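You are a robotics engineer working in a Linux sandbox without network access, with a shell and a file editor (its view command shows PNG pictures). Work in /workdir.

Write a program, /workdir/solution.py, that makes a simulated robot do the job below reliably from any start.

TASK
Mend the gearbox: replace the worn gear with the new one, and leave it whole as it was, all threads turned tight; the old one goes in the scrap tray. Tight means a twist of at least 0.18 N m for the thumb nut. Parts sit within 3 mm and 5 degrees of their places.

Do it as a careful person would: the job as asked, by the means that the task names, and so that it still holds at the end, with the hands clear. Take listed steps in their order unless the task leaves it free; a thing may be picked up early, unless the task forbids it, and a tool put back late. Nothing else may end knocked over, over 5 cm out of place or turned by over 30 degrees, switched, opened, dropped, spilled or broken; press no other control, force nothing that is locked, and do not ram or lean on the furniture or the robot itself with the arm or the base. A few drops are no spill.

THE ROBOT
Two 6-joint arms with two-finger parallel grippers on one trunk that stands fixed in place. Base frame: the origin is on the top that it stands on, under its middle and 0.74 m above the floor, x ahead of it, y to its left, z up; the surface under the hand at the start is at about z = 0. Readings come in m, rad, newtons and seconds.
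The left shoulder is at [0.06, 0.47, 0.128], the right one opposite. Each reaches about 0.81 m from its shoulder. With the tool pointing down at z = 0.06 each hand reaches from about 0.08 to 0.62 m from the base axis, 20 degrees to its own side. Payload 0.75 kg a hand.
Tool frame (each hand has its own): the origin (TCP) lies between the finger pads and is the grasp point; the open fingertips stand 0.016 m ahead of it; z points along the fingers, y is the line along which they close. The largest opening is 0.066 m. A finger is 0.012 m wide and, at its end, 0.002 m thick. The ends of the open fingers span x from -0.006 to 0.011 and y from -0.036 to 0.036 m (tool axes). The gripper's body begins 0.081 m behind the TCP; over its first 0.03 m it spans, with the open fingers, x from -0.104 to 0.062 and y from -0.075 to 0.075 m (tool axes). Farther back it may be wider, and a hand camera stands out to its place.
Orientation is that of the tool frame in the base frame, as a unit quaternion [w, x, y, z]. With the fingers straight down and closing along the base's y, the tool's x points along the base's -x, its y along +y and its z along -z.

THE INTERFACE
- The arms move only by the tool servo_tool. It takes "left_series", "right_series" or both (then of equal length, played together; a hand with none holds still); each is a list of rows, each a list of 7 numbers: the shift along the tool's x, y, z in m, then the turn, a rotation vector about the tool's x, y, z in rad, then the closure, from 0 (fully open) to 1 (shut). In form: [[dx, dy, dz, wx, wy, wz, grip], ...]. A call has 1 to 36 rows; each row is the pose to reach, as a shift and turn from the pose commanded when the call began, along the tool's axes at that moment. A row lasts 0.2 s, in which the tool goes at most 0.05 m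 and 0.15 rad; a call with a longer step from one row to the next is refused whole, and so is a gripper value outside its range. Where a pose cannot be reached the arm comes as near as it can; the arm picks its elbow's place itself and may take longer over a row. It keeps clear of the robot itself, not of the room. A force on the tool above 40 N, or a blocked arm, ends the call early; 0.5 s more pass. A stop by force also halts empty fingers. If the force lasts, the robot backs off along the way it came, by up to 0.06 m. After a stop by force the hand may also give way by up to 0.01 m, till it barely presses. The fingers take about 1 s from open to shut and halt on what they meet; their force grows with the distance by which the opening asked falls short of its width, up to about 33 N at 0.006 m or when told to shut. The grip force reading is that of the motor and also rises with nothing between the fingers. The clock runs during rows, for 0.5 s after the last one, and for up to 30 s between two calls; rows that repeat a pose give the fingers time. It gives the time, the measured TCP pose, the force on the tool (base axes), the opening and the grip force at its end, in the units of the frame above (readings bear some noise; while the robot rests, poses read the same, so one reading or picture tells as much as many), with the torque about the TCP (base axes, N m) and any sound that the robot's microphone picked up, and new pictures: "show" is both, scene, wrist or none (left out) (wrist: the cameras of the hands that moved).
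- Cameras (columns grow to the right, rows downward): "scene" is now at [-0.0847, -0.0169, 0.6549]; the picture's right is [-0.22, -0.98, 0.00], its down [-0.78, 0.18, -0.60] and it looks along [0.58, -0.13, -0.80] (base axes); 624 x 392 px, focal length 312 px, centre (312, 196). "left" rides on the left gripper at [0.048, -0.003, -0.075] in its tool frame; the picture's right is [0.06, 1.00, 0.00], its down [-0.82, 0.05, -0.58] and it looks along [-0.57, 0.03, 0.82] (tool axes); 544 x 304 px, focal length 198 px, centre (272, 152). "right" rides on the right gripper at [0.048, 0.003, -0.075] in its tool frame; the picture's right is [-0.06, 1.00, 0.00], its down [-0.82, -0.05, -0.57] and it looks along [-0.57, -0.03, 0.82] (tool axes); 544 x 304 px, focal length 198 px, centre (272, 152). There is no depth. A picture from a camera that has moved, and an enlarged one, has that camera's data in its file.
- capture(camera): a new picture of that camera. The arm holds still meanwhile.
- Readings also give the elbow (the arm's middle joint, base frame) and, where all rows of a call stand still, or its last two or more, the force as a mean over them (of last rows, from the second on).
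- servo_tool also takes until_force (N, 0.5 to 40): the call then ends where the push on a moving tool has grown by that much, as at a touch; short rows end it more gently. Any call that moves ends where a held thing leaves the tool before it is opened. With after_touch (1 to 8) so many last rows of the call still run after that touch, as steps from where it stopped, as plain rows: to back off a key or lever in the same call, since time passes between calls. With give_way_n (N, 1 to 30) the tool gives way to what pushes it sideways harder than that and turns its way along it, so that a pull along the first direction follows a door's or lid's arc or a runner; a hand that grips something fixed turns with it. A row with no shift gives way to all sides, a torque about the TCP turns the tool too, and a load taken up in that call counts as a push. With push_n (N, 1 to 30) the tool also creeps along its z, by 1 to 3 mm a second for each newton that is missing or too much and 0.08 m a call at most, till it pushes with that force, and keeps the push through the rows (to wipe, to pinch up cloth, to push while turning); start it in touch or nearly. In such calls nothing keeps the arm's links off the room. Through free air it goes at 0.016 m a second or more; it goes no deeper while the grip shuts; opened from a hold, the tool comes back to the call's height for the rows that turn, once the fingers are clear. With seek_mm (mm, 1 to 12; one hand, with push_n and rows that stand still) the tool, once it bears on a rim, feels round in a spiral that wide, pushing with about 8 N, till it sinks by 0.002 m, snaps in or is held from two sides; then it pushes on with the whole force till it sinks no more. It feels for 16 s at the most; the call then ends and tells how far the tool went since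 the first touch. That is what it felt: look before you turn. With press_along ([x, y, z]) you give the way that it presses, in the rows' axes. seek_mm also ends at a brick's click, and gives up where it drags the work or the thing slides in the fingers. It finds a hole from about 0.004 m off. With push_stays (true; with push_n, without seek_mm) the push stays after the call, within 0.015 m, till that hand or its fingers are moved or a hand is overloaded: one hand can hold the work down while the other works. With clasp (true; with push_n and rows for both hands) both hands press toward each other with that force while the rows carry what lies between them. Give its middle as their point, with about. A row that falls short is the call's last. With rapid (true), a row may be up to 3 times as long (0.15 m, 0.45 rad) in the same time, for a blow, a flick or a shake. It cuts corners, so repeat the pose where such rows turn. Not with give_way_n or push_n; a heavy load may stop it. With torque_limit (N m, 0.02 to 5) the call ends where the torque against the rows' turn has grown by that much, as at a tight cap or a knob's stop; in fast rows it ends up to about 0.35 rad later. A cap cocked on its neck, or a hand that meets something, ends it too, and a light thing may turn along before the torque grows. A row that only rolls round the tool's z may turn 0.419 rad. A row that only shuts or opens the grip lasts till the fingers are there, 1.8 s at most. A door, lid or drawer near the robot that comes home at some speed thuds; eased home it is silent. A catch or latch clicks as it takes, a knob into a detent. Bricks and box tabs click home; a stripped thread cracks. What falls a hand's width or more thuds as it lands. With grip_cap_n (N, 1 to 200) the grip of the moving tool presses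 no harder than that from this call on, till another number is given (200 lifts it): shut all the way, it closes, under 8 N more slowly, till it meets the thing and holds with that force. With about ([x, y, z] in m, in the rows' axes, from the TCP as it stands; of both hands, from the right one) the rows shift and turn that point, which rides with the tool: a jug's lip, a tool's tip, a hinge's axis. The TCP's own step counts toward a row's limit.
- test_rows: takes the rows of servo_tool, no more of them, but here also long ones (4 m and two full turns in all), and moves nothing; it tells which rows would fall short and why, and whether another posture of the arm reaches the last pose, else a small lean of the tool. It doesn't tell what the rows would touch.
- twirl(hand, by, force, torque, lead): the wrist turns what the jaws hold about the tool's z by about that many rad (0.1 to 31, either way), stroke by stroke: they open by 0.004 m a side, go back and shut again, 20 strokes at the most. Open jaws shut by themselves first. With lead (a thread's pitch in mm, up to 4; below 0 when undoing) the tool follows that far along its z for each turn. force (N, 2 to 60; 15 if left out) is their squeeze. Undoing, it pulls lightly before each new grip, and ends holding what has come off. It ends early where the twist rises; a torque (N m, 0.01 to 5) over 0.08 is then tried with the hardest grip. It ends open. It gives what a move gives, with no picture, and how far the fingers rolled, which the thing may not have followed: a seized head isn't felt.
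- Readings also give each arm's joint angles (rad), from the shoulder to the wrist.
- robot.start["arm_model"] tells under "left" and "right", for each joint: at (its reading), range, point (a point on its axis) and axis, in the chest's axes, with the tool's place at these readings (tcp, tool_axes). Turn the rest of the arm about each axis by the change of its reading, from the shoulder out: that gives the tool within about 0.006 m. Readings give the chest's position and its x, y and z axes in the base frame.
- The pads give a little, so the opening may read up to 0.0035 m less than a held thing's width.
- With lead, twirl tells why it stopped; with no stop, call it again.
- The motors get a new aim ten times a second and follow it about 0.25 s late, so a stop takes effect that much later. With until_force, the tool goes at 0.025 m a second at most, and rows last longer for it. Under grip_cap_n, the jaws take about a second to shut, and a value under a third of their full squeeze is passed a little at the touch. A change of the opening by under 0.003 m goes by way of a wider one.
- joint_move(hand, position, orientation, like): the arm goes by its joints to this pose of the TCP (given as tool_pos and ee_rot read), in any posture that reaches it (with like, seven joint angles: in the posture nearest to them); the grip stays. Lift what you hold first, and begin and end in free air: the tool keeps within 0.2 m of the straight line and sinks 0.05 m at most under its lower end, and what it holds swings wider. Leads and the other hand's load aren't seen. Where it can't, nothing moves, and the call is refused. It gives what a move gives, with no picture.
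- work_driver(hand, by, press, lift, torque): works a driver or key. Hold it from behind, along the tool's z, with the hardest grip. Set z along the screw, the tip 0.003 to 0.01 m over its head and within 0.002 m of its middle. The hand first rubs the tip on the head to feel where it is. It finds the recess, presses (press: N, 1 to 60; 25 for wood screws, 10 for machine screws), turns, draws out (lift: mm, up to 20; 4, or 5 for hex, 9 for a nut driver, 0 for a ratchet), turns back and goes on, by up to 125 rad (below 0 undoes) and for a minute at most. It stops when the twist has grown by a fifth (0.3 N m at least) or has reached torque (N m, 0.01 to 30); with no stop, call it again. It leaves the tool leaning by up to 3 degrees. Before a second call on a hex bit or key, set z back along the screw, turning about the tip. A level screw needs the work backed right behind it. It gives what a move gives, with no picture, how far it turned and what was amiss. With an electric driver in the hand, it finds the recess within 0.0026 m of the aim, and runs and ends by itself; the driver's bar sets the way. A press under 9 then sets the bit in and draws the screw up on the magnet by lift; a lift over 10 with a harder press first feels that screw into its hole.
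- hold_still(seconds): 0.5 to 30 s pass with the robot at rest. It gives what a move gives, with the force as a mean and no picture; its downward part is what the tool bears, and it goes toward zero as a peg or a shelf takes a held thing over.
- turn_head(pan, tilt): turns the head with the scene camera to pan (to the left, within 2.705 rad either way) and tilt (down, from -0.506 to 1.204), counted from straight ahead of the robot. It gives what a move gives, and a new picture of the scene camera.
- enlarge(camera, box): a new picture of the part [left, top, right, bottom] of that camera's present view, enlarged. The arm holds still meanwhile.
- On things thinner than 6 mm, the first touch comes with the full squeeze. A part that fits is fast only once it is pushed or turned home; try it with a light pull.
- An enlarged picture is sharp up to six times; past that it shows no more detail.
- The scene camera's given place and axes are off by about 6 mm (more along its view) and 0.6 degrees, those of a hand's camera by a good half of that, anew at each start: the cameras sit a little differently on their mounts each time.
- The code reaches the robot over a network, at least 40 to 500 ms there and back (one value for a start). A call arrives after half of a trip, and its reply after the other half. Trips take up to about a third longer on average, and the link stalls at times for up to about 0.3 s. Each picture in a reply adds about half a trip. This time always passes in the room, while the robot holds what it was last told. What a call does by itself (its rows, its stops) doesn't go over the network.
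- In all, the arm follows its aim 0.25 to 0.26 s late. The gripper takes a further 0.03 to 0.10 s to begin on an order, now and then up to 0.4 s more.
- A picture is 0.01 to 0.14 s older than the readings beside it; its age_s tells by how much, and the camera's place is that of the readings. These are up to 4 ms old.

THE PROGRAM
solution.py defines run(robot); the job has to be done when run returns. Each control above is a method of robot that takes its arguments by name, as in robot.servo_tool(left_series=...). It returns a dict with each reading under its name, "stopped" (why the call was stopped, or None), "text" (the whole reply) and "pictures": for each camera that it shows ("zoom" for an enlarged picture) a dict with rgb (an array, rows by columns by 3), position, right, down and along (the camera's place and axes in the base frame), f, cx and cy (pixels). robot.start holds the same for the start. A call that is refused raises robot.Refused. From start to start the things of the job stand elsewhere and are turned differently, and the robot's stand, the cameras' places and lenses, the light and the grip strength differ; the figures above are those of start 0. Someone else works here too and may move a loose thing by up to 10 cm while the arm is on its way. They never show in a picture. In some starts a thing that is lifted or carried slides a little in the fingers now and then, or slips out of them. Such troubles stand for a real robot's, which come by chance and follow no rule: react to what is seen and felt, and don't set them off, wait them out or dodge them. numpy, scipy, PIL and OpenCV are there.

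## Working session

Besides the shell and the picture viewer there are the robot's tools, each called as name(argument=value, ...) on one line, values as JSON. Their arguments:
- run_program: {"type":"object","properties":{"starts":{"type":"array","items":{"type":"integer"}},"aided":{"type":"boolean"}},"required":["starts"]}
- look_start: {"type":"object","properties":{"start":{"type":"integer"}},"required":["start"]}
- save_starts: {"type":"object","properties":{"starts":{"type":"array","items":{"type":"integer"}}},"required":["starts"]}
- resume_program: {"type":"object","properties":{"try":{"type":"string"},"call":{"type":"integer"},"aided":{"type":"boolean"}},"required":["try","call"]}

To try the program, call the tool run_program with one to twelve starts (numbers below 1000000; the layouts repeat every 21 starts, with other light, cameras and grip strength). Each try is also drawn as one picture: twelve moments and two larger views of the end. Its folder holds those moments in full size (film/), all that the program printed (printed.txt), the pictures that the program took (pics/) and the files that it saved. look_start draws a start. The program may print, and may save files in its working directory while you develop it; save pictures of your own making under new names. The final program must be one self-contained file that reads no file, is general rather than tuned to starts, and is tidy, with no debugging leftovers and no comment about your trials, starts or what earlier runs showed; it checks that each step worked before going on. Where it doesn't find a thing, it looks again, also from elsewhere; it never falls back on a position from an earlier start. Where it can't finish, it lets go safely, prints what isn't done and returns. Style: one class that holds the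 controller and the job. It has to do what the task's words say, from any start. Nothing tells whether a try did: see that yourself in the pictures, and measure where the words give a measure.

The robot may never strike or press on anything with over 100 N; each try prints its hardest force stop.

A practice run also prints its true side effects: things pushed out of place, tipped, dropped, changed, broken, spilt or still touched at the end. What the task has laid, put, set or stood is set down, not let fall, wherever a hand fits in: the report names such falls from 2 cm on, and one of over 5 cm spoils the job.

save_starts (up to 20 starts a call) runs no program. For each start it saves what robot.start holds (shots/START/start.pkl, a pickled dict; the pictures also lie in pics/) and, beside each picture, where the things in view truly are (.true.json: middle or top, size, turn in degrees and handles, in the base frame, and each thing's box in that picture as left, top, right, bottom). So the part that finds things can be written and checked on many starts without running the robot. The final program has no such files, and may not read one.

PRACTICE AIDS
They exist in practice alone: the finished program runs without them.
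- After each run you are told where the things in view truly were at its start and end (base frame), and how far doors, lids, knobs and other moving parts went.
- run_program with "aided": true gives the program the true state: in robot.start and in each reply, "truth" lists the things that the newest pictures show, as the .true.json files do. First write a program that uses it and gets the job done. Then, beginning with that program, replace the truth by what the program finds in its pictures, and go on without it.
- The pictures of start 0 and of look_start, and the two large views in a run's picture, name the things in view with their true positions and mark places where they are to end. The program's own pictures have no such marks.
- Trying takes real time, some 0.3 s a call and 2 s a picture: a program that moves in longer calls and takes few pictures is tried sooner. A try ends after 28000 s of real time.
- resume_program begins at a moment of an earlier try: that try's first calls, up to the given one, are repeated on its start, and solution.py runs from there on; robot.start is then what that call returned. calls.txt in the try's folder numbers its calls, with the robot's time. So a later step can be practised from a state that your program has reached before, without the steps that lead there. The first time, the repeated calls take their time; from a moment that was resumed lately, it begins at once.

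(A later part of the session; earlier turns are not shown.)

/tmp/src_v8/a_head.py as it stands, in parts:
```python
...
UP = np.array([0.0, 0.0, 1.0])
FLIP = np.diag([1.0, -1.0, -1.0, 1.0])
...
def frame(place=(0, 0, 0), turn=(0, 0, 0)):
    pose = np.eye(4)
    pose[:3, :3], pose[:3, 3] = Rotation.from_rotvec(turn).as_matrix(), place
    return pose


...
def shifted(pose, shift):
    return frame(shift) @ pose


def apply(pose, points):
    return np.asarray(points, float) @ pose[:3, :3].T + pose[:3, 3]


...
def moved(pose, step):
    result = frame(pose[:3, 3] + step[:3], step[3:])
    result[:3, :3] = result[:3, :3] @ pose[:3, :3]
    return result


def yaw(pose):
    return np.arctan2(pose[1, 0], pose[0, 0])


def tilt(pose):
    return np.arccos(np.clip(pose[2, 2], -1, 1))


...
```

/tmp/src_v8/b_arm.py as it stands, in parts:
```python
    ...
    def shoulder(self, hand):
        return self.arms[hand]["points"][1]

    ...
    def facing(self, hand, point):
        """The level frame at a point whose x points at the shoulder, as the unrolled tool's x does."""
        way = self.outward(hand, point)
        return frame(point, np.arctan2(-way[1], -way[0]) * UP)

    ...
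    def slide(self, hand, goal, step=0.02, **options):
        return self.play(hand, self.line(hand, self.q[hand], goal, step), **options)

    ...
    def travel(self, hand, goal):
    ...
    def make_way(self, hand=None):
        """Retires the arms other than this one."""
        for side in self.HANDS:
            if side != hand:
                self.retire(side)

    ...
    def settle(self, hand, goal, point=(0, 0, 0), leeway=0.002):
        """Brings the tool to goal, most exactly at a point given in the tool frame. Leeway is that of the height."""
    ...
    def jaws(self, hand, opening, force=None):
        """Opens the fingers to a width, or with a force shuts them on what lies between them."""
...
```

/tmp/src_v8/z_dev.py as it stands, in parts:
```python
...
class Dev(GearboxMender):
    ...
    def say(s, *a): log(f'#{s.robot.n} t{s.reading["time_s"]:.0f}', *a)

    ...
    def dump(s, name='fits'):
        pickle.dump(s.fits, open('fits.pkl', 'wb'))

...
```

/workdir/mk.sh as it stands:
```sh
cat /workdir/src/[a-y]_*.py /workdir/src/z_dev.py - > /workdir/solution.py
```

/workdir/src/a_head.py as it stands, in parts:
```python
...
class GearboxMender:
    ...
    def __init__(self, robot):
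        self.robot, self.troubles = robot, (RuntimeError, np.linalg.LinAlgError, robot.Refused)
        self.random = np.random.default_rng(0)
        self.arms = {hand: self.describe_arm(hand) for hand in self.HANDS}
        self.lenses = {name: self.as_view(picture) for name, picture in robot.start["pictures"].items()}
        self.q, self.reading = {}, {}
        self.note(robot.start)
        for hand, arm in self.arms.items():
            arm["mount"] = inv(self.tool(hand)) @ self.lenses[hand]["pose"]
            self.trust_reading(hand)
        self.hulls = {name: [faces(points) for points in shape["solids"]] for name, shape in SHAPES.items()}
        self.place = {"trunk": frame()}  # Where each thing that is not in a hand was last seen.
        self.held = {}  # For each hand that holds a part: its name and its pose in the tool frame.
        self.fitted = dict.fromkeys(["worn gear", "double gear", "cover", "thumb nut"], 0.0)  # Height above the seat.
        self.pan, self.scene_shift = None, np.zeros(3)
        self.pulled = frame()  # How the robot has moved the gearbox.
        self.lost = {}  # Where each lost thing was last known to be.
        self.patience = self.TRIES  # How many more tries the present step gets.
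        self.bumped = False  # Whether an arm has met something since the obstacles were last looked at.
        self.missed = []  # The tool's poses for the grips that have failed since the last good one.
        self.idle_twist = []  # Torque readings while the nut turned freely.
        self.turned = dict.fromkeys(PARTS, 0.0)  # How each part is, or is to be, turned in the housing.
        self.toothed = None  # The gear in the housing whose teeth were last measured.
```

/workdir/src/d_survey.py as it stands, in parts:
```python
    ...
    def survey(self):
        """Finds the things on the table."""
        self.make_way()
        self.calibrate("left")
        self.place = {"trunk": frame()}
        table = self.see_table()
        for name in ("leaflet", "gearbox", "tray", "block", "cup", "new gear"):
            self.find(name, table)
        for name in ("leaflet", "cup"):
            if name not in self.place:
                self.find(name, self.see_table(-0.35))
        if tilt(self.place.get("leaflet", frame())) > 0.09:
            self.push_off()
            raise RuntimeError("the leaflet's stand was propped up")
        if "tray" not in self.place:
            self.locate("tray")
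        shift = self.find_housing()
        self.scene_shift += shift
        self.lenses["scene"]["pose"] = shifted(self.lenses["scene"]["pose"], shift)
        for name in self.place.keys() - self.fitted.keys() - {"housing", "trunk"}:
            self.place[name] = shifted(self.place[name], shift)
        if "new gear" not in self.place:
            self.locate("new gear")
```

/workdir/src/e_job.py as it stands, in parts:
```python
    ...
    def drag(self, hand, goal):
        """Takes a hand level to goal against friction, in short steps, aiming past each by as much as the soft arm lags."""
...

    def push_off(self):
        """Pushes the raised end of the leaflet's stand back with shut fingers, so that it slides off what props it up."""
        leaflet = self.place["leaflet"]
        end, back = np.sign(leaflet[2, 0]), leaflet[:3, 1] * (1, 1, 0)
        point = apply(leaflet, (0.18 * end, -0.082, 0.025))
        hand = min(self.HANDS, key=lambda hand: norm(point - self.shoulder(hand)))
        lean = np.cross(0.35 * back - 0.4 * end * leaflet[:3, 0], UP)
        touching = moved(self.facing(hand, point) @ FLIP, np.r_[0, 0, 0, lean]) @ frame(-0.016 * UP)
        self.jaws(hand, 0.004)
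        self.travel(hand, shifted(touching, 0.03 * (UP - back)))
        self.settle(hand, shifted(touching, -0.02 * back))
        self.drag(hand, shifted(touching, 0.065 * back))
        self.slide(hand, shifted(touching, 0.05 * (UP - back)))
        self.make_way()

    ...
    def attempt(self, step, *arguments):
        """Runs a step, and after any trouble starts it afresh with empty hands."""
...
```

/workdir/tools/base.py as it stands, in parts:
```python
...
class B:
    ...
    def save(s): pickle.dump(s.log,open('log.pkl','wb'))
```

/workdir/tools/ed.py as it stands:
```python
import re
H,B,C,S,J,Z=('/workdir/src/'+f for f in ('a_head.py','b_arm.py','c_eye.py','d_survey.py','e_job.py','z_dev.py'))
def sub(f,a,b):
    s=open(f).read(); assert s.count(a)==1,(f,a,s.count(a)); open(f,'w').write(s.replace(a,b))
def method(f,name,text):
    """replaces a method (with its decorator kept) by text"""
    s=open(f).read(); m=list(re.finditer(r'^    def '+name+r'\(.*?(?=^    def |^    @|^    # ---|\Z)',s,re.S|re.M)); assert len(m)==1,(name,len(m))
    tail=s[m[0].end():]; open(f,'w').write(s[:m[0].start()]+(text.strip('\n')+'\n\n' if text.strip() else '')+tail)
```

```bash
cd /workdir && sed -n 120,204p src/z_dev.py; cat src/c_eye.py; ls runs/048_start65 runs/048_start65/film runs/048_start86; head -60 runs/048_start65/calls.txt | cut -c1-220
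```

```text
    def tell(s, *names):
        for n in names:
            t = s.robot.truth.get(n)
            if t: log('      truth', n, t['centre'], t['yaw'], t['tilt'])

    def dump(s, name='fits'):
        pickle.dump(s.fits, open('fits.pkl', 'wb'))

    def keep(s, name):
        pickle.dump({k: v for k, v in s.__dict__.items() if k not in ('robot', 'fits', 'troubles')}, open(f'state_{name}.pkl', 'wb'))

    def restore(s, f):
        s.__dict__.update(pickle.load(open(f, 'rb'))); s.note(s.robot.start)

    def route(s, hand, a, b):
        r = super().route(hand, a, b); s.say('   route', hand, round(r[0] * 1e3), 'top', round(max(s.tool(hand, q)[2, 3] for q in r[1]) * 1e3), 'to', s.tool(hand, b)[:3, 3] * 1e3); return r

    def identify(s, camera, name, spot, table, leans):
        s.quiet = True; r = super().identify(camera, name, spot, table, leans); s.quiet = False
        s.say('   identify', camera, name, spot * 1e3, r[0][:3, 3] * 1e3, round(np.degrees(yaw(r[0]))), 'tilt', round(np.degrees(tilt(r[0]))), round(float(r[1]), 2)); return r

    def tray_pose(s, hand, *a):
        r = super().tray_pose(hand, *a); s.say('   tray_pose', hand, round(r[0] * 1e3), r[1] is not None and round(np.degrees(tilt(r[1] @ FLIP)))); return r

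    def play(s, hand, path, touch=False, **o):
        path = list(path); q0 = s.q[hand].copy(); l0 = s.arms[hand]['lag'].copy(); p0 = s.tool(hand)[:3, 3]
        r = super().play(hand, path, touch, **o)
        if s.__dict__.get('joints'):
            s.say('      want', ((path[-1] - q0) * 1e3).round(1), 'got', ((s.q[hand] - q0) * 1e3).round(1), 'lag', (s.arms[hand]['lag'] * 1e3).round(1), 'miss', (apply(inv(s.facing(hand, p0)), s.tool(hand)[:3, 3]) - apply(inv(s.facing(hand, p0)), s.tool(hand, path[-1])[:3, 3])) * 1e3)
        return r

    def lower(s, h):
        n = s.held['left'][0]; d = inv(s.seat(n)) @ s.tool('left') @ s.held['left'][1]; s.say('   before', n, apply(d, (0, 0, .043 if n == 'cover' else 0)) * 1e3)
        r = super().lower(h); s.report(s.held['left'][0]); return r

    def see_fitted(s, name, view):
        d = super().see_fitted(name, view); s.say('   seen', name, d[:3, 3] * 1e3, np.degrees(offset(d, np.eye(4))[3:])); return d

    def holds(s, hand):
        return s.arms[hand]['closure'] == 1 and super().holds(hand)

    def mosaic(s, camera, k, cols, rows):
        size = np.array(s.lenses[camera]['tone'].shape[::-1]); out = []
        for i in cols:
            for j in rows:
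                box = (np.array([[i, j], [i + 1, j + 1]]) * size / k).round().astype(int)
                p = s.robot.enlarge(camera=camera, box=box.ravel().tolist())['pictures']['zoom']
                out.append((cv2.imencode('.jpg', p['rgb'], [cv2.IMWRITE_JPEG_QUALITY, 96])[1], p['f'], p['cx'], p['cy']))
        return out

    def find(s, name, table, camera='scene', falls=()):
        if s.__dict__.get('record') and name in s.lost:
            st = {k: v for k, v in s.__dict__.items() if k not in ('robot', 'fits', 'troubles', 'reading', 'lenses')}
            tiles = s.mosaic(camera, 3, range(3), range(3)) if camera != 'scene' else []
            view = {k: table[k] for k in ('f', 'centre', 'pose', 'fingers')}; view['rgb'] = table['rgb'].astype(np.uint8)
            pickle.dump(dict(name=name, camera=camera, near=None, view=view, tiles=tiles, state=st, truth=dict(s.robot.truth), reading={k: v for k, v in s.reading.items() if k != 'pictures'}), open(f'case_{s.robot.n:04d}.pkl', 'wb'))
        r = super().find(name, table, camera, falls)
        if name in s.lost:
            s.say('   FIND', camera, name, r); s.tell(TN.get(name))
            t = s.robot.truth.get(TN.get(name))
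            if t and t['centre'][2] < -0.1: s.patience = 0; raise RuntimeError('on the floor')
        return r

    def redo(s, name, dist):
        s.seek(name); s.fetch('left', name, -0.5)
        if dist and s.see_grasp('left') and tilt(FLIP @ s.held['left'][1]) < .3 and s.arms['left']['width'] == PARTS[name]['width']:
            s.travel('left', s.over_seat(0.085 - PARTS[name]['seat'][2])); s.inject = {('redo', name): (0, -dist.pop(), (0, 0, 0))}
        s.park('left')
        if dist or name in s.lost or tilt(s.place[name]) > .3: raise RuntimeError('again')

    def recover(s):
        s.say('RECOVER'); s.step = 'recover'
        try: super().recover()
        except Exception as e:
            s.say('TROUBLE in recover', repr(e)); raise

    def attempt(s, step, *a):
        def logged(*a):
            s.say('STEP', step.__name__, *a); s.step = step.__name__
            try: return step(*a)
            except Exception as e:
                s.say('TROUBLE', repr(e)); raise
            finally:
                s.tell('drive housing', 'thumb nut', 'gear cover', 'blue double gear', 'worn gear', 'gear', 'paper cup', 'leaflet')
        r = super().attempt(logged, *a); s.keep(step.__name__ + ''.join(map(str, a[:1])).replace(' ', '')); return r
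    # ---------------------------------------------------------------- pictures

    @staticmethod
    def as_view(picture):
        axes = np.transpose([picture[key] for key in ("right", "down", "along")])
        rgb = picture["rgb"].astype(np.float32)
        return dict(rgb=rgb, f=picture["f"], centre=np.array([picture["cx"], picture["cy"]], float),
                    pose=frame(picture["position"], Rotation.from_matrix(axes).as_rotvec()),
                    tone=np.log(rgb.mean(2) + 12), fingers=[])

    def finger_shapes(self, hand):
        side = self.gap(hand) / 2 + 0.0004
        corners = np.array([(-0.0025, side, 0.016), (0.0075, side, 0.016), (0.0075, side + 0.002, 0.016),
                            (-0.0025, side + 0.002, 0.016), (-0.011, side, -0.045), (0.024, side + 0.016, -0.045),
                            (0.010, side, -0.045), (0.024, side + 0.03, -0.045), (-0.011, side + 0.03, -0.045)])
        return [apply(self.tool(hand), corners * (1, s, 1)) for s in (-1, 1)]

    def look(self, camera, points=None):
        """A new picture, enlarged to what surrounds the points if any are given."""
        lens = self.lenses[camera]
        if camera in self.HANDS:
            lens["pose"] = self.tool(camera) @ self.arms[camera]["mount"]
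        size = np.array(lens["tone"].shape[::-1])
        box = np.array([[0, 0], size])
        if points is not None:
            pixels = np.clip(project(lens, points), 0, size)
            half = size / 2 * np.clip((np.ptp(pixels, axis=0) / size).max(), 1 / 6, 1)
            middle = np.clip((pixels.min(0) + pixels.max(0)) / 2, half, size - half)
            box = np.array([middle - half, middle + half]).round()
        if np.ptp(box[:, 0]) > 0.9 * size[0]:
            view = self.as_view(self.robot.capture(camera=camera)["pictures"][camera])
        else:
            view = self.as_view(self.robot.enlarge(camera=camera, box=box.astype(int).ravel().tolist())["pictures"]["zoom"])
        return dict(view, pose=lens["pose"], fingers=self.finger_shapes(camera) if camera in self.HANDS else [])

    def surround(self, name, pose, margin):
        corners = apply(pose, np.vstack(SHAPES[name]["solids"]))
        return np.vstack([corners + margin * way for way in np.vstack([np.eye(3)[:2], -np.eye(3)[:2]])])

    @staticmethod
    def unhidden(view, bodies, margin=0.0015):
        """A mask of the pixels that none of these bodies covers."""
        mask = np.ones(view["tone"].shape, np.uint8)
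        mask[:2], mask[-2:], mask[:, :2], mask[:, -2:] = 0, 0, 0, 0
        for points in bodies:
            outline = cv2.convexHull(np.clip(project(view, points), -9000, 9000).astype(np.int32))
            rim = margin * view["f"] / norm(points - view["pose"][:3, 3], axis=1).max()
            cv2.fillConvexPoly(mask, outline, 0)
            cv2.polylines(mask, [outline], True, 0, int(2 * rim) + 1)
        return mask.astype(np.float32)

    @staticmethod
    def visible(edges, hulls, eye):
        """The edge samples that the thing's own solids leave in view. Only outlines keep their dark side."""
        points, seen = edges[:, :3], np.ones(len(edges), bool)
        for planes in hulls:
            height, slope = points @ planes[:, :3].T + planes[:, 3] + 0.0004, (eye - points) @ planes[:, :3].T
            crossing = -height / np.where(np.abs(slope) < 1e-9, 1e-9, slope)
            enter, leave = np.where(slope < 0, crossing, 0).max(1), np.where(slope >= 0, crossing, 1).min(1)
            seen &= np.maximum(enter, 0) >= leave
        edges = edges.copy()
        near_side = (np.cross(edges[:, 3:6], UP) * (eye - points)).sum(1) > 0
        edges[near_side & (edges[:, 6] == DARK), 6] = ANY
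        return edges[seen]

    @staticmethod
    def imaged(view, edges, pose):
        """The edge samples' pixels, their outward normals, and how far a step of the pose moves them that way."""
        points = apply(pose, edges[:, :3])
        pixels = project(view, points)
        along = project(view, points + 1e-5 * edges[:, 3:6] @ pose[:3, :3].T) - pixels
        normals = along[:, ::-1] * (-1, 1) / (norm(along, axis=1)[:, None] + 1e-12)
        push = np.stack([((project(view, points + 1e-6 * way) - pixels) * normals).sum(1) / 1e-6
                         for way in np.eye(3)], 1)
        return pixels, normals, np.hstack([push, np.cross(points - pose[:3, 3], push)])

    def search(self, view, mask, edges, pose, spread):
        """Tries many poses within spread of pose, from blurred to sharp, and gives the best matching one."""
        scale = view["f"] / norm(pose[:3, 3] - view["pose"][:3, 3])
        edges = edges[self.random.permutation(len(edges))[:160]]
        _, normals, slopes = self.imaged(view, edges, pose)
        effect = slopes.T @ slopes / len(edges)
        coarse = max(1.2, 0.05 * scale * norm(edges[:, :3].std(0)))
        cells = np.sqrt(np.linalg.det(np.eye(6) + effect * np.outer(spread, spread) * (1.2 / coarse) ** 2))
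        steps = self.random.uniform(-1, 1, (int(np.clip(10 * cells, 600, 30000)), 6)) * spread
        steps[0] = 0
        arms = edges[:, :3] @ pose[:3, :3].T
        for blur in np.geomspace(coarse, np.clip(0.0003 * scale, 0.8, coarse), 6)[[0, 0, 1, 2, 3, 4, 5]]:
            smooth = cv2.GaussianBlur(view["tone"], (0, 0), blur)
            field = np.dstack(np.gradient(smooth)[::-1]) * 2.5 * blur
            field *= (mask / (norm(field, axis=2) + 0.08))[..., None]
            score = []
            for batch in np.array_split(steps, len(steps) // 3000 + 1):
                turns = Rotation.from_rotvec(batch[:, 3:]).as_matrix().transpose(0, 2, 1)
                found = sample(field, project(view, arms @ turns + (pose[:3, 3] + batch[:, :3])[:, None]))
                across, strength = (found * normals).sum(2), np.hypot(found[..., 0], found[..., 1]) + 1e-6
                score.append(np.where(edges[:, 6] == DARK, across, 2 * across ** 2 / strength - strength).mean(1))
            best = steps[np.argsort(-np.concatenate(score))[:30]]
            jitter = np.linalg.cholesky(inv(effect * (2 / blur) ** 2 + np.diag((4 / spread) ** 2)))
            steps = np.repeat(best, 30, 0) + self.random.normal(size=(900, 6)) @ jitter.T
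            steps[::30] = best
        return moved(pose, best[0])

    @staticmethod
    def edge_offsets(view, edges, pixels, normals, reach, width):
        """For each sample, how far along its normal the nearest clear edge lies; NaN where there is none."""
        smooth = cv2.GaussianBlur(view["tone"], (0, 0), 0.7)
        across = np.arange(-reach - width, reach + width + 1)[None, :, None] * normals[:, None]
        tones = sum(sample(smooth, (pixels + side * normals[:, ::-1] * (1, -1))[:, None] + across)
                    for side in (-1.2, 0, 1.2)) / 3
        step = np.gradient(tones, axis=1)[:, width:-width]
        tones = cv2.GaussianBlur(tones, (0, 1), width * 0.35, sigmaY=1e-3)
        inner, middle, outer = tones[:, :-2 * width], tones[:, width:-width], tones[:, 2 * width:]
        groove = ((inner + outer) / 2 - middle - 0.25 * np.abs(inner - outer)) / 2
        clear = np.where(edges[:, 6:] == LINE, groove, np.where(edges[:, 6:] == DARK, step, np.abs(step)))
        a, b, c = clear[:, :-2], clear[:, 1:-1], clear[:, 2:]
        places = np.arange(1 - reach, reach)
        peaks = np.where((b >= c) & (b > a), b, 0)
        pick = np.arange(len(edges)), np.argmax(np.minimum(peaks, 0.1) * np.exp(-(places / reach) ** 2) + 0.05 * peaks, 1)
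        fine = np.clip(0.5 * (a - c)[pick] / np.minimum((a - 2 * b + c)[pick], -1e-9), -0.5, 0.5)
        return np.where(peaks[pick] > 0.012, places[pick[1]] + fine, np.nan)

    def match(self, view, edges, hulls, guess, spread, hidden=()):
        """Fits a thing's edges to a picture. Gives its pose and the share of the edges that were found there.

        Spread tells how far the guess may be off: sideways, in height, in tilt and in yaw."""
        spread = np.array(spread)[[0, 0, 1, 2, 2, 3]]
        mask = self.unhidden(view, [*view["fingers"], *hidden])

        def shown(pose):
            some = self.visible(edges, hulls, apply(inv(pose), view["pose"][:3, 3])) if hulls else edges
            return some[sample(mask, project(view, apply(pose, some[:, :3]))[None])[0] > 0.99] if len(some) else some

        some = shown(guess)
        if len(some) < 15:
            return guess, 0.0
        middle = np.r_[some[:, :3].mean(0), 0, 0, 0, 0]
        there, back = frame(middle[:3]), frame(-middle[:3])
        pose = self.search(view, mask, some - middle, guess @ there, spread)
        scale = view["f"] / norm(pose[:3, 3] - view["pose"][:3, 3])
        for span in (0.0009, 0.0007, 0.0005, 0.0005, 0.0005):
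            some, reach = shown(pose @ back) - middle, max(3, round(span * scale))
            if len(some) < 15:
                return guess, 0.0
            pixels, normals, slopes = self.imaged(view, some, pose)
            misses = self.edge_offsets(view, some, pixels, normals, reach, int(np.clip(0.0014 * scale, 2, 12)))
            found, soft, step = np.isfinite(misses), max(0.5, 0.2 * reach), np.zeros(6)
            slopes, misses, drift = slopes[found], misses[found], offset(pose, guess @ there)
            for _ in range(4):
                weighed = slopes.T * 0.3 / (soft * (1 + ((misses - slopes @ step) / soft) ** 2)) ** 2
                step = np.linalg.solve(weighed @ slopes + np.diag((2 / spread) ** 2),
                                       weighed @ misses - drift * (2 / spread) ** 2)
            pose = moved(pose, step)
        return pose @ back, np.sum(np.abs(misses - slopes @ step) < max(0.8, 0.0002 * scale)) / len(some)

    @staticmethod
    def best(match, spreads, good):
        """The best of the matches within ever wider spreads, up to the first one that is good."""
        best = match(spreads[0])
        for spread in spreads[1:]:
            if best[1] < good:
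                best = max(best, match(spread), key=lambda fit: fit[1] + 0.03 * (fit is best))
        return best

    def match_shape(self, view, name, guess, spread, hidden=()):
        shape = SHAPES[name]
        below = "under" in shape and self.aspect(name, guess, view) < 0
        edges = shape["under"] if below else shape["edges"] + shape.get("teeth", [])
        hulls = [faces(points) for points in shape["walls"]] if "walls" in shape else self.hulls[name]
        return self.match(view, np.vstack(edges), hulls, guess, spread, hidden)

    def calibrate(self, hand):
        """Finds where the hand's camera truly sits from where it sees the open fingertips, unless that is sure."""
        arm = self.arms[hand]
        if arm["mount_fit"] > 0.65:
            return
        self.jaws(hand, self.OPENING)
        side = self.OPENING / 2 + 0.0004
        tip = np.array([(0.0152, side + 0.0083, -0.012), (0.0075, side + 0.0016, 0.016), (0.0075, side, 0.016),
                        (-0.0025, side, 0.016), (-0.0054, side, -0.005)])
        edges = np.vstack([chain(tip[i:i + 2], 0.0012, DARK) for i in (0, 2, 3)]
                          + [chain(tip[i:i + 2][::-1] * (1, -1, 1), 0.0012, DARK) for i in (0, 2, 3)])
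        pose = self.tool(hand)
        view = self.look(hand, apply(pose, [(x, y, 0.005) for x in (-0.03, 0.03) for y in (-0.052, 0.052)]))
        view["fingers"] = []
        seen, share = self.best(lambda spread: self.match(view, edges, None, pose, spread),
                                [(reach, reach, 0.008, 0.008) for reach in (0.008, 0.011, 0.014)], 0.8)
        if share > arm["mount_fit"]:
            arm.update(mount=inv(seen) @ pose @ arm["mount"], mount_fit=share)

runs/048_start65:
calls.txt
film
film.png
pics
printed.txt
solution.py

runs/048_start65/film:
00_0s.png
01_31s.png
02_70s.png
03_98s.png
04_135s.png
05_165s.png
06_208s.png
07_247s.png
08_307s.png
09_369s.png
10_424s.png
11_494s.png

runs/048_start86:
calls.txt
film
film.png
pics
printed.txt
solution.py
1 0.8 s servo_tool
2 4.9 s servo_tool
3 6.0 s servo_tool
4 9.3 s servo_tool
5 10.1 s servo_tool
6 10.3 s enlarge
7 11.8 s turn_head
8 12.1 s enlarge
9 16.5 s enlarge
10 21.7 s enlarge
11 26.3 s enlarge
12 31.5 s enlarge
13 50.8 s enlarge
14 54.7 s enlarge
15 56.3 s enlarge
16 57.4 s enlarge
17 58.2 s enlarge
18 60.9 s enlarge
19 63.7 s enlarge
20 66.5 s enlarge
21 70.5 s turn_head
22 70.8 s enlarge
23 73.2 s servo_tool
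24 78.3 s servo_tool
25 79.6 s servo_tool
26 80.8 s servo_tool
27 82.1 s servo_tool
28 83.4 s servo_tool
29 84.7 s servo_tool
30 86.2 s servo_tool
31 87.3 s servo_tool
32 90.2 s servo_tool
33 91.1 s servo_tool
34 98.3 s servo_tool
35 99.8 s turn_head
36 100.1 s enlarge
37 105.1 s enlarge
38 110.6 s enlarge
39 115.9 s enlarge
40 134.6 s enlarge
41 138.4 s enlarge
42 140.0 s enlarge
43 141.1 s enlarge
44 141.9 s enlarge
45 142.8 s enlarge
46 145.7 s enlarge
47 149.2 s enlarge
48 152.1 s enlarge
49 156.2 s turn_head
50 156.6 s enlarge
51 158.9 s servo_tool
52 162.2 s servo_tool
53 163.7 s servo_tool
54 164.8 s servo_tool
55 166.1 s servo_tool
56 167.4 s servo_tool
57 168.7 s servo_tool
58 169.9 s servo_tool
59 171.2 s servo_tool
60 172.5 s servo_tool
```

look_start(start=65)

```text
time_s: 0.0
left_tool_pos: [0.3367, 0.1065, 0.2484]
left_ee_rot: [-0.006, 0.004, 1.0, 0.009]
left_ft_force: [0.6, 0.1, 0.3]
left_torque: [0.01, 0.02, -0.04]
left_finger_gap: 0.0663
left_grip_force: 0.0
left_joint angles: [0.92, 0.386, 0.0, 0.969, 0.0, 1.808, 0.913]
left_elbow: [0.1598, 0.3369, 0.3842]
right_tool_pos: [0.2979, -0.1894, 0.2954]
right_ee_rot: [-0.005, -0.003, 1.0, -0.007]
right_ft_force: [0.8, -0.9, -0.5]
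right_torque: [0.02, 0.02, -0.01]
right_finger_gap: 0.066
right_grip_force: 0.0
right_joint angles: [0.867, 0.07, 0.0, 1.26, 0.0, 1.831, 0.86]
right_elbow: [0.1114, -0.4104, 0.4226]
chest position: [-0.0, 0.0001, 0.128]
chest axes: [[1.0, -0.0002, 0.0], [0.0002, 1.0, 0.0], [0.0, 0.0, 1.0]]
head pan, tilt: [-0.112, 0.974]
pictures: runs/049_start65/pics/000_scene.png, runs/049_start65/pics/000_right.png, runs/049_start65/pics/000_left.png
```

View /workdir/runs/049_start65/pics/000_scene.png

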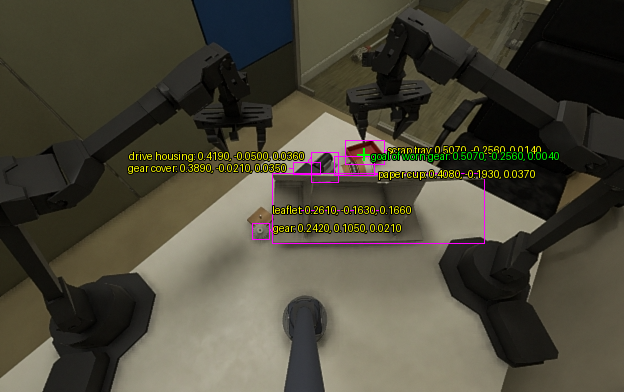

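View /workdir/runs/048_start65/film.png

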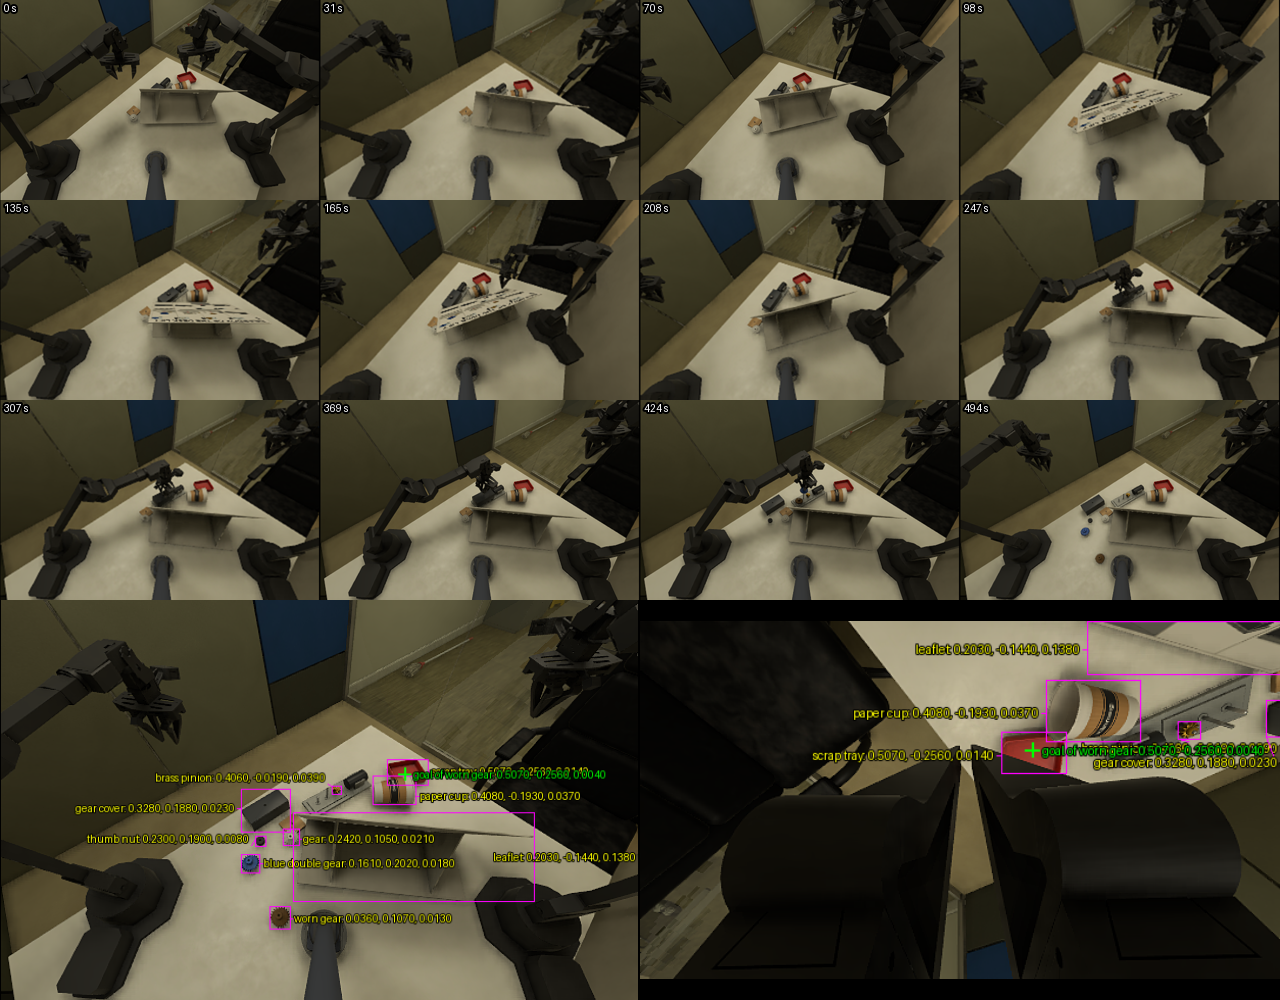

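```bash
cd /workdir && ls runs | grep -E "start(2|23|44|65|86|2018)$"; for r in $(ls -d runs/*_start44); do echo $r; grep -n -E "dragged|leaflet|settle" $r/log.txt | head -30 | cut -c1-200; done; ls shots
```

```text
017_start23
033_start2
043_start44
044_start44
045_start2018
048_start65
048_start86
049_start65
runs/043_start44
7:#8 t12    identify scene leaflet [182.16 -39.28  -0.  ] [ 282.38 -157.61   -2.  ] 87 tilt 6 0.54
8:#9 t12    identify scene leaflet [ 165.53 -275.49   -0.  ] [ 283.93 -180.63   -1.37] 84 tilt 2 0.5
9:#10 t12    identify scene leaflet [ 378.44 -170.69   -0.  ] [ 281.86 -180.82   -1.76] 83 tilt 2 0.52
10:#11 t12    identify scene leaflet [ 361.81 -406.89   -0.  ] [ 259.12 -446.37    2.62] 84 tilt 3 0.12
11:#12 t12    identify scene leaflet [182.16 -39.28  -0.  ] [ 272.62 -161.69   39.09] 87 tilt 8 0.81
22:#28 t94    settle 4 [-0.49  0.06 -0.49] [-0.36 -0.15 -0.51]
23:#29 t96    dragged [-44.54  51.76 -25.03] [ 0.06 -0.5   0.47] aim [-42.89  50.65 -22.65] F [4.2, -3.1, 0.1] [0.04, 0.02, 0.02] 0.0048
24:#30 t97    dragged [-34.7   40.07 -19.32] [-0.04 -0.42  0.56] aim [-33.12  39.01 -17.3 ] F [3.3, -2.4, 0.1] [0.04, -0.01, 0.0] 0.0048
25:#31 t99    dragged [-25.69  28.89 -14.6 ] [ 0.   -0.57  0.59] aim [-24.34  28.78 -12.63] F [3.0, -2.7, -0.6] [0.03, 0.01, 0.0] 0.0042
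26:#32 t100    dragged [-16.92  18.61 -10.13] [-0.14 -0.36  0.55] aim [-15.93  19.27  -8.31] F [3.5, -2.9, -0.6] [0.02, 0.02, -0.08] 0.0042
27:#33 t102    dragged [-9.18 10.35 -6.55] [ 0.03 -0.78  0.38] aim [-7.68  9.84 -4.03] F [2.1, -2.8, -0.5] [0.0, 0.01, -0.01] 0.0046
28:#34 t103    dragged [ 0.18 -2.27 -1.18] [-0.05 -0.66  0.62] aim [ 1.24 -1.09  1.03] F [1.7, -1.6, -0.5] [0.04, -0.03, -0.04] 0.0045
29:      truth leaflet [0.232, -0.151, 0.138] 95.0 1
31:#36 t111 TROUBLE RuntimeError("the leaflet's stand was propped up")
37:      truth leaflet [0.232, -0.151, 0.138] 95.0 1
40:#38 t111    identify scene leaflet [127.28 -47.58  -0.  ] [ 225.92 -162.59    2.52] 94 tilt 2 0.78
54:      truth leaflet [0.232, -0.151, 0.138] 95.0 1
62:#54 t159    settle 0 [-0.16 -0.43 -0.07] [ 0.02  0.03 -0.04]
64:#55 t159    settle 0 [-0.24 -0.41  0.02] [ 0.01  0.04 -0.04]
66:#59 t164    settle 3 [-0.15  0.51  1.31] [ 0.21 -0.03 -0.01]
68:#60 t164    settle 0 [0.15 0.45 1.35] [ 0.22 -0.01 -0.09]
69:#62 t168    dragged [ -5.07 -30.27   0.75] [  0.38   0.03 -13.51] aim [ -4.39 -25.84   0.42] F [0.9, -4.7, -0.2] [-0.07, 0.17, 0.61] 0.0574
70:#63 t169    dragged [ -3.01 -15.01   1.09] [ 0.6  -0.21 -7.14] aim [-1.65 -9.37  0.44] F [2.5, -6.9, 1.1] [-0.19, 0.72, 0.58] 0.0574
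71:#64 t171    dragged [-0.61  0.67  0.91] [ 0.54 -0.28 -1.55] aim [1.2  5.22 0.46] F [2.4, -7.5, 0.4] [-0.04, 0.53, 0.74] 0.0574
72:      truth leaflet [0.232, -0.151, 0.138] 95.0 1
73:#65 t172    dragged [-25.7    0.39   0.98] [ 0.51 -1.46 -1.58] aim [-20.35   0.57   0.87] F [7.4, -10.3, -0.8] [-0.07, 0.29, 0.25] 0.0575
74:#66 t173    dragged [-11.84   0.36   1.17] [ 0.64 -1.5  -0.67] aim [-5.89  0.43  0.9 ] F [6.6, -10.4, -1.7] [0.04, -0.05, 0.1] 0.0575
75:#67 t175    dragged [ 0.63 -0.72  1.04] [ 0.54 -1.69 -0.35] aim [5.61 0.08 0.92] F [6.8, -9.1, -2.6] [-0.01, -0.15, 0.18] 0.0575
76:      truth leaflet [0.232, -0.151, 0.138] 95.0 1
85:#81 t192    settle 4 [-0.25  0.68 -2.62] [0.45 0.64 0.27]
runs/044_start44
23:#28 t962    settle 8 [ 6.21 -6.29 43.48] [-9.97  2.23 -1.49]
25:#37 t971    settle 8 [ 7.11 -4.15 37.98] [-10.4    2.67  -1.01]
33:      truth leaflet [0.231, -0.151, 0.138] 95.0 1
59:#65 t1063    settle 1 [-0.22 -0.53 -0.39] [ 0.02 -0.09 -0.19]
60:#66 t1063    settle 0 [-0.22 -0.53 -0.39] [ 0.02 -0.09 -0.19]
95:      truth leaflet [0.231, -0.151, 0.138] 95.0 1
107:#110 t1235    settle 2 [ 0.78 -0.06  0.18] [0.1  0.2  0.15]
108:#111 t1235    settle 0 [ 0.78 -0.06  0.18] [0.1  0.2  0.15]
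119:      truth leaflet [0.231, -0.151, 0.138] 95.0 1
149:      truth leaflet [0.231, -0.151, 0.138] 95.0 1
0
1
10
100
109
11
12
13
14
15
151
17
18
19
2
226
28
3
5
6
67
8
83
9
```

```bash
cd /workdir && ls runs/048_start65/pics | head -70 | tr '\n' ' '; python3 - <<'E'
from PIL import Image
import glob
fs=['runs/048_start65/film/02_70s.png','runs/048_start65/film/04_135s.png']
ims=[Image.open(f).convert('RGB') for f in fs]
print([i.size for i in ims])
W=Image.new('RGB',(1400,700))
for k,i in enumerate(ims):
    w,h=i.size
    W.paste(i.crop((int(w*.3),int(h*.25),int(w*.3)+350,int(h*.25)+300)).resize((700,600),Image.LANCZOS).point(lambda v:min(255,int(255*(v/255*1.3)**.7))),(700*k,0))
W.save('/tmp/m.png')
E
cat shots/2/pics/*scene.true.json 2>/dev/null | head -80 | tr -d '\n ' | cut -c1-1500; ls shots/2
```

```text
000_left.json 000_left.png 000_right.json 000_right.png 000_scene.json 000_scene.png 007_zoom.json 007_zoom.png 008_scene.json 008_scene.png 009_zoom.json 009_zoom.png 010_zoom.json 010_zoom.png 011_zoom.json 011_zoom.png 013_zoom.json 013_zoom.png 014_zoom.json 014_zoom.png 016_zoom.json 016_zoom.png 018_zoom.json 018_zoom.png 019_zoom.json 019_zoom.png 021_zoom.json 021_zoom.png 022_zoom.json 022_zoom.png 023_zoom.json 023_zoom.png 024_zoom.json 024_zoom.png 026_zoom.json 026_zoom.png 027_scene.json 027_scene.png 028_zoom.json 028_zoom.png 045_scene.json 045_scene.png 046_zoom.json 046_zoom.png 047_zoom.json 047_zoom.png 049_zoom.json 049_zoom.png 050_zoom.json 050_zoom.png 052_zoom.json 052_zoom.png 054_zoom.json 054_zoom.png 055_zoom.json 055_zoom.png 056_zoom.json 056_zoom.png 057_zoom.json 057_zoom.png 059_zoom.json 059_zoom.png 060_zoom.json 060_zoom.png 061_zoom.json 061_zoom.png 062_zoom.json 062_zoom.png 064_scene.json 064_scene.png [(640, 400), (640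, 400)]
{"time_s":0.0,"things":[{"name":"gear","centre":[0.242,0.105,0.021],"size":[0.047,0.047,0.026],"yaw":-134.0,"tilt":23,"foot_top_z":[-0.004,0.046],"box":[273,272,291,291]},{"name":"gearcover","centre":[0.389,-0.021,0.035],"size":[0.128,0.058,0.046],"yaw":135.0,"tilt":0,"foot_top_z":[0.012,0.058],"box":[316,211,353,233]},{"name":"thumbnut","centre":[0.389,-0.021,0.066],"size":[0.026,0.026,0.016],"yaw":135.0,"tilt":0,"foot_top_z":[0.058,0.074],"box":[326,221,336,228]},{"name":"scraptray","top":[0.507,-0.256,0.004],"size":[0.104,0.084],"yaw":106.0},{"name":"leaflet","centre":[0.261,-0.163,0.166],"size":[0.42,0.193,0.265],"yaw":88.0,"tilt":9,"foot_top_z":[0.0,0.332],"box":[294,224,552,320]},{"name":"papercup","centre":[0.408,-0.193,0.037],"size":[0.09,0.088,0.112],"yaw":-176.0,"tilt":83,"foot_top_z":[-0.014,0.087],"box":[368,212,414,242]},{"name":"drivehousing","centre":[0.419,-0.05,0.036],"size":[0.227,0.072,0.071],"yaw":135.0,"tilt":0,"foot_top_z":[0.0,0.071],"box":[330,202,373,235]},{"name":"scraptray","centre":[0.507,-0.256,0.014],"size":[0.11,0.09,0.028],"yaw":106.0,"tilt":0,"foot_top_z":[0.0,0.028],"box":[382,195,426,221]}]}
pics
start.pkl
```

View /tmp/m.png

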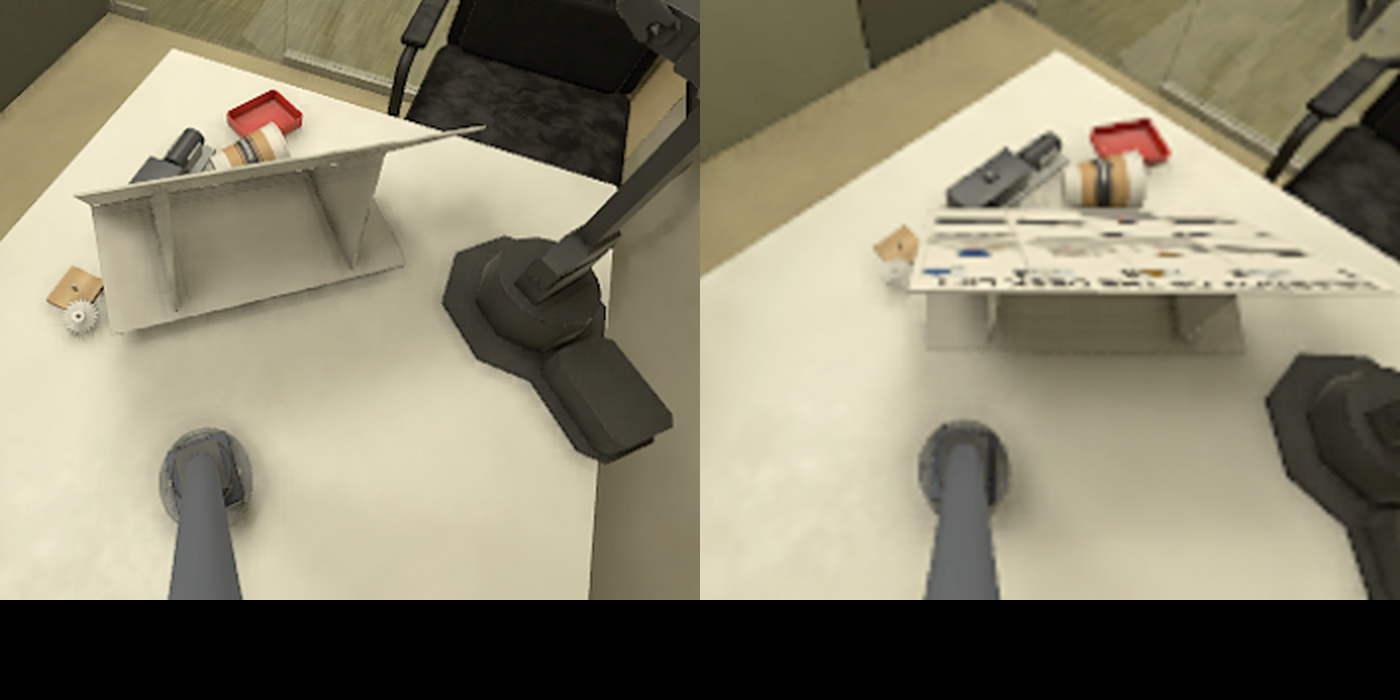

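```bash
cd /workdir && python3 - <<'E'
exec(open('tools/ed.py').read())
method(J,'push_off','''
    def push_off(self, leaflet, length):
        """Pushes the raised end of the leaflet's stand back with shut fingers, so that it slides off what props it up."""
        end, back = np.sign(leaflet[2, 0]), leaflet[:3, 1] * (1, 1, 0)
        point = apply(leaflet, (0.18 * end, -0.082, 0.025))
        hand = min(self.HANDS, key=lambda hand: norm(point - self.shoulder(hand)))
        lean = np.cross(0.35 * back - 0.4 * end * leaflet[:3, 0], UP)
        touching = moved(self.facing(hand, point) @ FLIP, np.r_[0, 0, 0, lean]) @ frame(-0.016 * UP)
        self.jaws(hand, 0.004)
        self.travel(hand, shifted(touching, 0.03 * (UP - back)))
        self.settle(hand, shifted(touching, -0.02 * back))
        self.drag(hand, shifted(touching, length * back))
        self.slide(hand, shifted(touching, 0.05 * (UP - back)))
        self.make_way()
''')
sub(S,'''        if tilt(self.place.get("leaflet", frame())) > 0.09:
            self.push_off()
''','''        if tilt(self.place.get("leaflet", frame())) > 0.09 and len(self.propped) < 5:
            self.propped.append(self.place["leaflet"])
            self.push_off(self.propped[0], 0.056 + 0.01 * len(self.propped))
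''')
sub(H,'''        self.lost = {}  #''','''        self.propped = []  # The poses in which the leaflet's stand was seen propped up.
        self.lost = {}  #''')
E
cat > tools/l2.txt <<'E'


def run(robot):
    s = Dev(robot)
    try:
        s.attempt(s.survey); s.patience = 9
        s.say('leaflet at', s.place['leaflet'][:3, 3] * 1e3, np.degrees(yaw(s.place['leaflet'])), 'gear', s.place['new gear'][:3, 3] * 1e3)
        s.attempt(s.take_out, 'new gear')
    finally: s.dump()
E
sh mk.sh < tools/l2.txt
```

```text
(no output)
```

run_program(starts=[65,86,2,23], aided=true)

```text
start 65: the program ran to its end; ended at 464 s after 185 calls; force stops 0; side effects: none; picture: runs/050_start65/film.png
truly, at the start (base frame, m): gear middle [0.242, 0.105, 0.021], turned -134.0 degrees; gear cover middle [0.389, -0.021, 0.035], turned 135.0 degrees; thumb nut middle [0.389, -0.021, 0.066], turned 135.0 degrees; scrap tray top [0.507, -0.256, 0.004], turned 106.0 degrees; leaflet middle [0.261, -0.163, 0.166], turned 88.0 degrees; paper cup middle [0.408, -0.193, 0.037], turned -176.0 degrees; drive housing middle [0.419, -0.05, 0.036], turned 135.0 degrees; scrap tray middle [0.507, -0.256, 0.014], turned 106.0 degrees
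truly, at the end (base frame, m): gear middle [0.174, 0.244, 0.013], turned 75.0 degrees; gear cover middle [0.389, -0.021, 0.035], turned 135.0 degrees; thumb nut middle [0.389, -0.021, 0.066], turned 135.0 degrees; scrap tray top [0.507, -0.256, 0.004], turned 106.0 degrees; paper cup middle [0.408, -0.193, 0.037], turned -176.0 degrees; scrap tray middle [0.507, -0.256, 0.014], turned 106.0 degrees; leaflet middle [0.226, -0.153, 0.133], turned 94.0 degrees; drive housing middle [0.419, -0.05, 0.036], turned 135.0 degrees
Trying again, as the leaflet's stand was propped up.
Trying again, as the leaflet's stand was propped up.
Trying again, as the new gear was not found.

start 86: the program ran to its end; ended at 278 s after 111 calls; force stops 0; side effects: none; picture: runs/050_start86/film.png
truly, at the start (base frame, m): gear middle [0.242, 0.105, 0.021], turned -134.0 degrees; gear cover middle [0.389, -0.021, 0.035], turned 135.0 degrees; thumb nut middle [0.389, -0.021, 0.066], turned 135.0 degrees; scrap tray top [0.507, -0.256, 0.004], turned 106.0 degrees; leaflet middle [0.261, -0.163, 0.166], turned 88.0 degrees; paper cup middle [0.408, -0.193, 0.037], turned -176.0 degrees; scrap tray middle [0.507, -0.256, 0.014], turned 106.0 degrees; drive housing middle [0.419, -0.05, 0.036], turned 135.0 degrees
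truly, at the end (base frame, m): gear middle [0.136, 0.157, 0.013], turned -92.0 degrees; gear cover middle [0.389, -0.021, 0.035], turned 135.0 degrees; thumb nut middle [0.389, -0.021, 0.066], turned 135.0 degrees; scrap tray top [0.507, -0.256, 0.004], turned 106.0 degrees; leaflet middle [0.156, -0.169, 0.133], turned 115.0 degrees; drive housing middle [0.419, -0.05, 0.036], turned 135.0 degrees; paper cup middle [0.408, -0.193, 0.037], turned -176.0 degrees; scrap tray middle [0.507, -0.256, 0.014], turned 106.0 degrees
Trying again, as the leaflet's stand was propped up.

start 2: the program ran to its end; ended at 358 s after 136 calls; force stops 0; side effects: none; picture: runs/050_start2/film.png
truly, at the start (base frame, m): gear middle [0.242, 0.105, 0.021], turned -134.0 degrees; gear cover middle [0.389, -0.021, 0.035], turned 135.0 degrees; thumb nut middle [0.389, -0.021, 0.066], turned 135.0 degrees; scrap tray top [0.507, -0.256, 0.004], turned 106.0 degrees; leaflet middle [0.261, -0.163, 0.166], turned 88.0 degrees; paper cup middle [0.408, -0.193, 0.037], turned -176.0 degrees; drive housing middle [0.419, -0.05, 0.036], turned 135.0 degrees; scrap tray middle [0.507, -0.256, 0.014], turned 106.0 degrees
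truly, at the end (base frame, m): gear middle [0.431, 0.087, 0.013], turned 94.0 degrees; gear cover middle [0.389, -0.021, 0.035], turned 135.0 degrees; thumb nut middle [0.389, -0.021, 0.066], turned 135.0 degrees; scrap tray top [0.507, -0.256, 0.004], turned 106.0 degrees; drive housing middle [0.419, -0.05, 0.036], turned 135.0 degrees; paper cup middle [0.408, -0.193, 0.037], turned -176.0 degrees; leaflet middle [0.232, -0.149, 0.138], turned 95.0 degrees; scrap tray middle [0.507, -0.256, 0.014], turned 106.0 degrees
Trying again, as the leaflet's stand was propped up.
Trying again, as the left arm has no free way.
Trying again, as the leaflet's stand was propped up.
Trying again, as the left arm has no free way.

start 23: the program ran to its end; ended at 457 s after 154 calls; force stops 0; side effects: lift drive leaflet is still touched; picture: runs/050_start23/film.png
truly, at the start (base frame, m): gear middle [0.242, 0.105, 0.021], turned -134.0 degrees; gear cover middle [0.389, -0.021, 0.035], turned 135.0 degrees; thumb nut middle [0.389, -0.021, 0.066], turned 135.0 degrees; scrap tray top [0.507, -0.256, 0.004], turned 106.0 degrees; leaflet middle [0.261, -0.163, 0.166], turned 88.0 degrees; paper cup middle [0.408, -0.193, 0.037], turned -176.0 degrees; drive housing middle [0.419, -0.05, 0.036], turned 135.0 degrees; scrap tray middle [0.507, -0.256, 0.014], turned 106.0 degrees
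truly, at the end (base frame, m): gear middle [0.137, 0.114, 0.013], turned 63.0 degrees; gear cover middle [0.389, -0.021, 0.035], turned 135.0 degrees; thumb nut middle [0.389, -0.021, 0.066], turned 135.0 degrees; scrap tray top [0.507, -0.256, 0.004], turned 106.0 degrees; leaflet middle [0.128, -0.178, 0.099], turned 75.0 degrees; drive housing middle [0.419, -0.05, 0.036], turned 135.0 degrees; paper cup middle [0.408, -0.193, 0.037], turned -176.0 degrees; scrap tray middle [0.507, -0.256, 0.014], turned 106.0 degrees
Trying again, as the right arm does not reach so far.
Trying again, as the right arm does not reach so far.
Trying again, as the right arm does not reach so far.
Trying again, as the right arm does not reach so far.
Trying again, as the right arm does not reach so far.
Trying again, as the housing is not where it was.
Trying again, as the new gear is not where it was.
```

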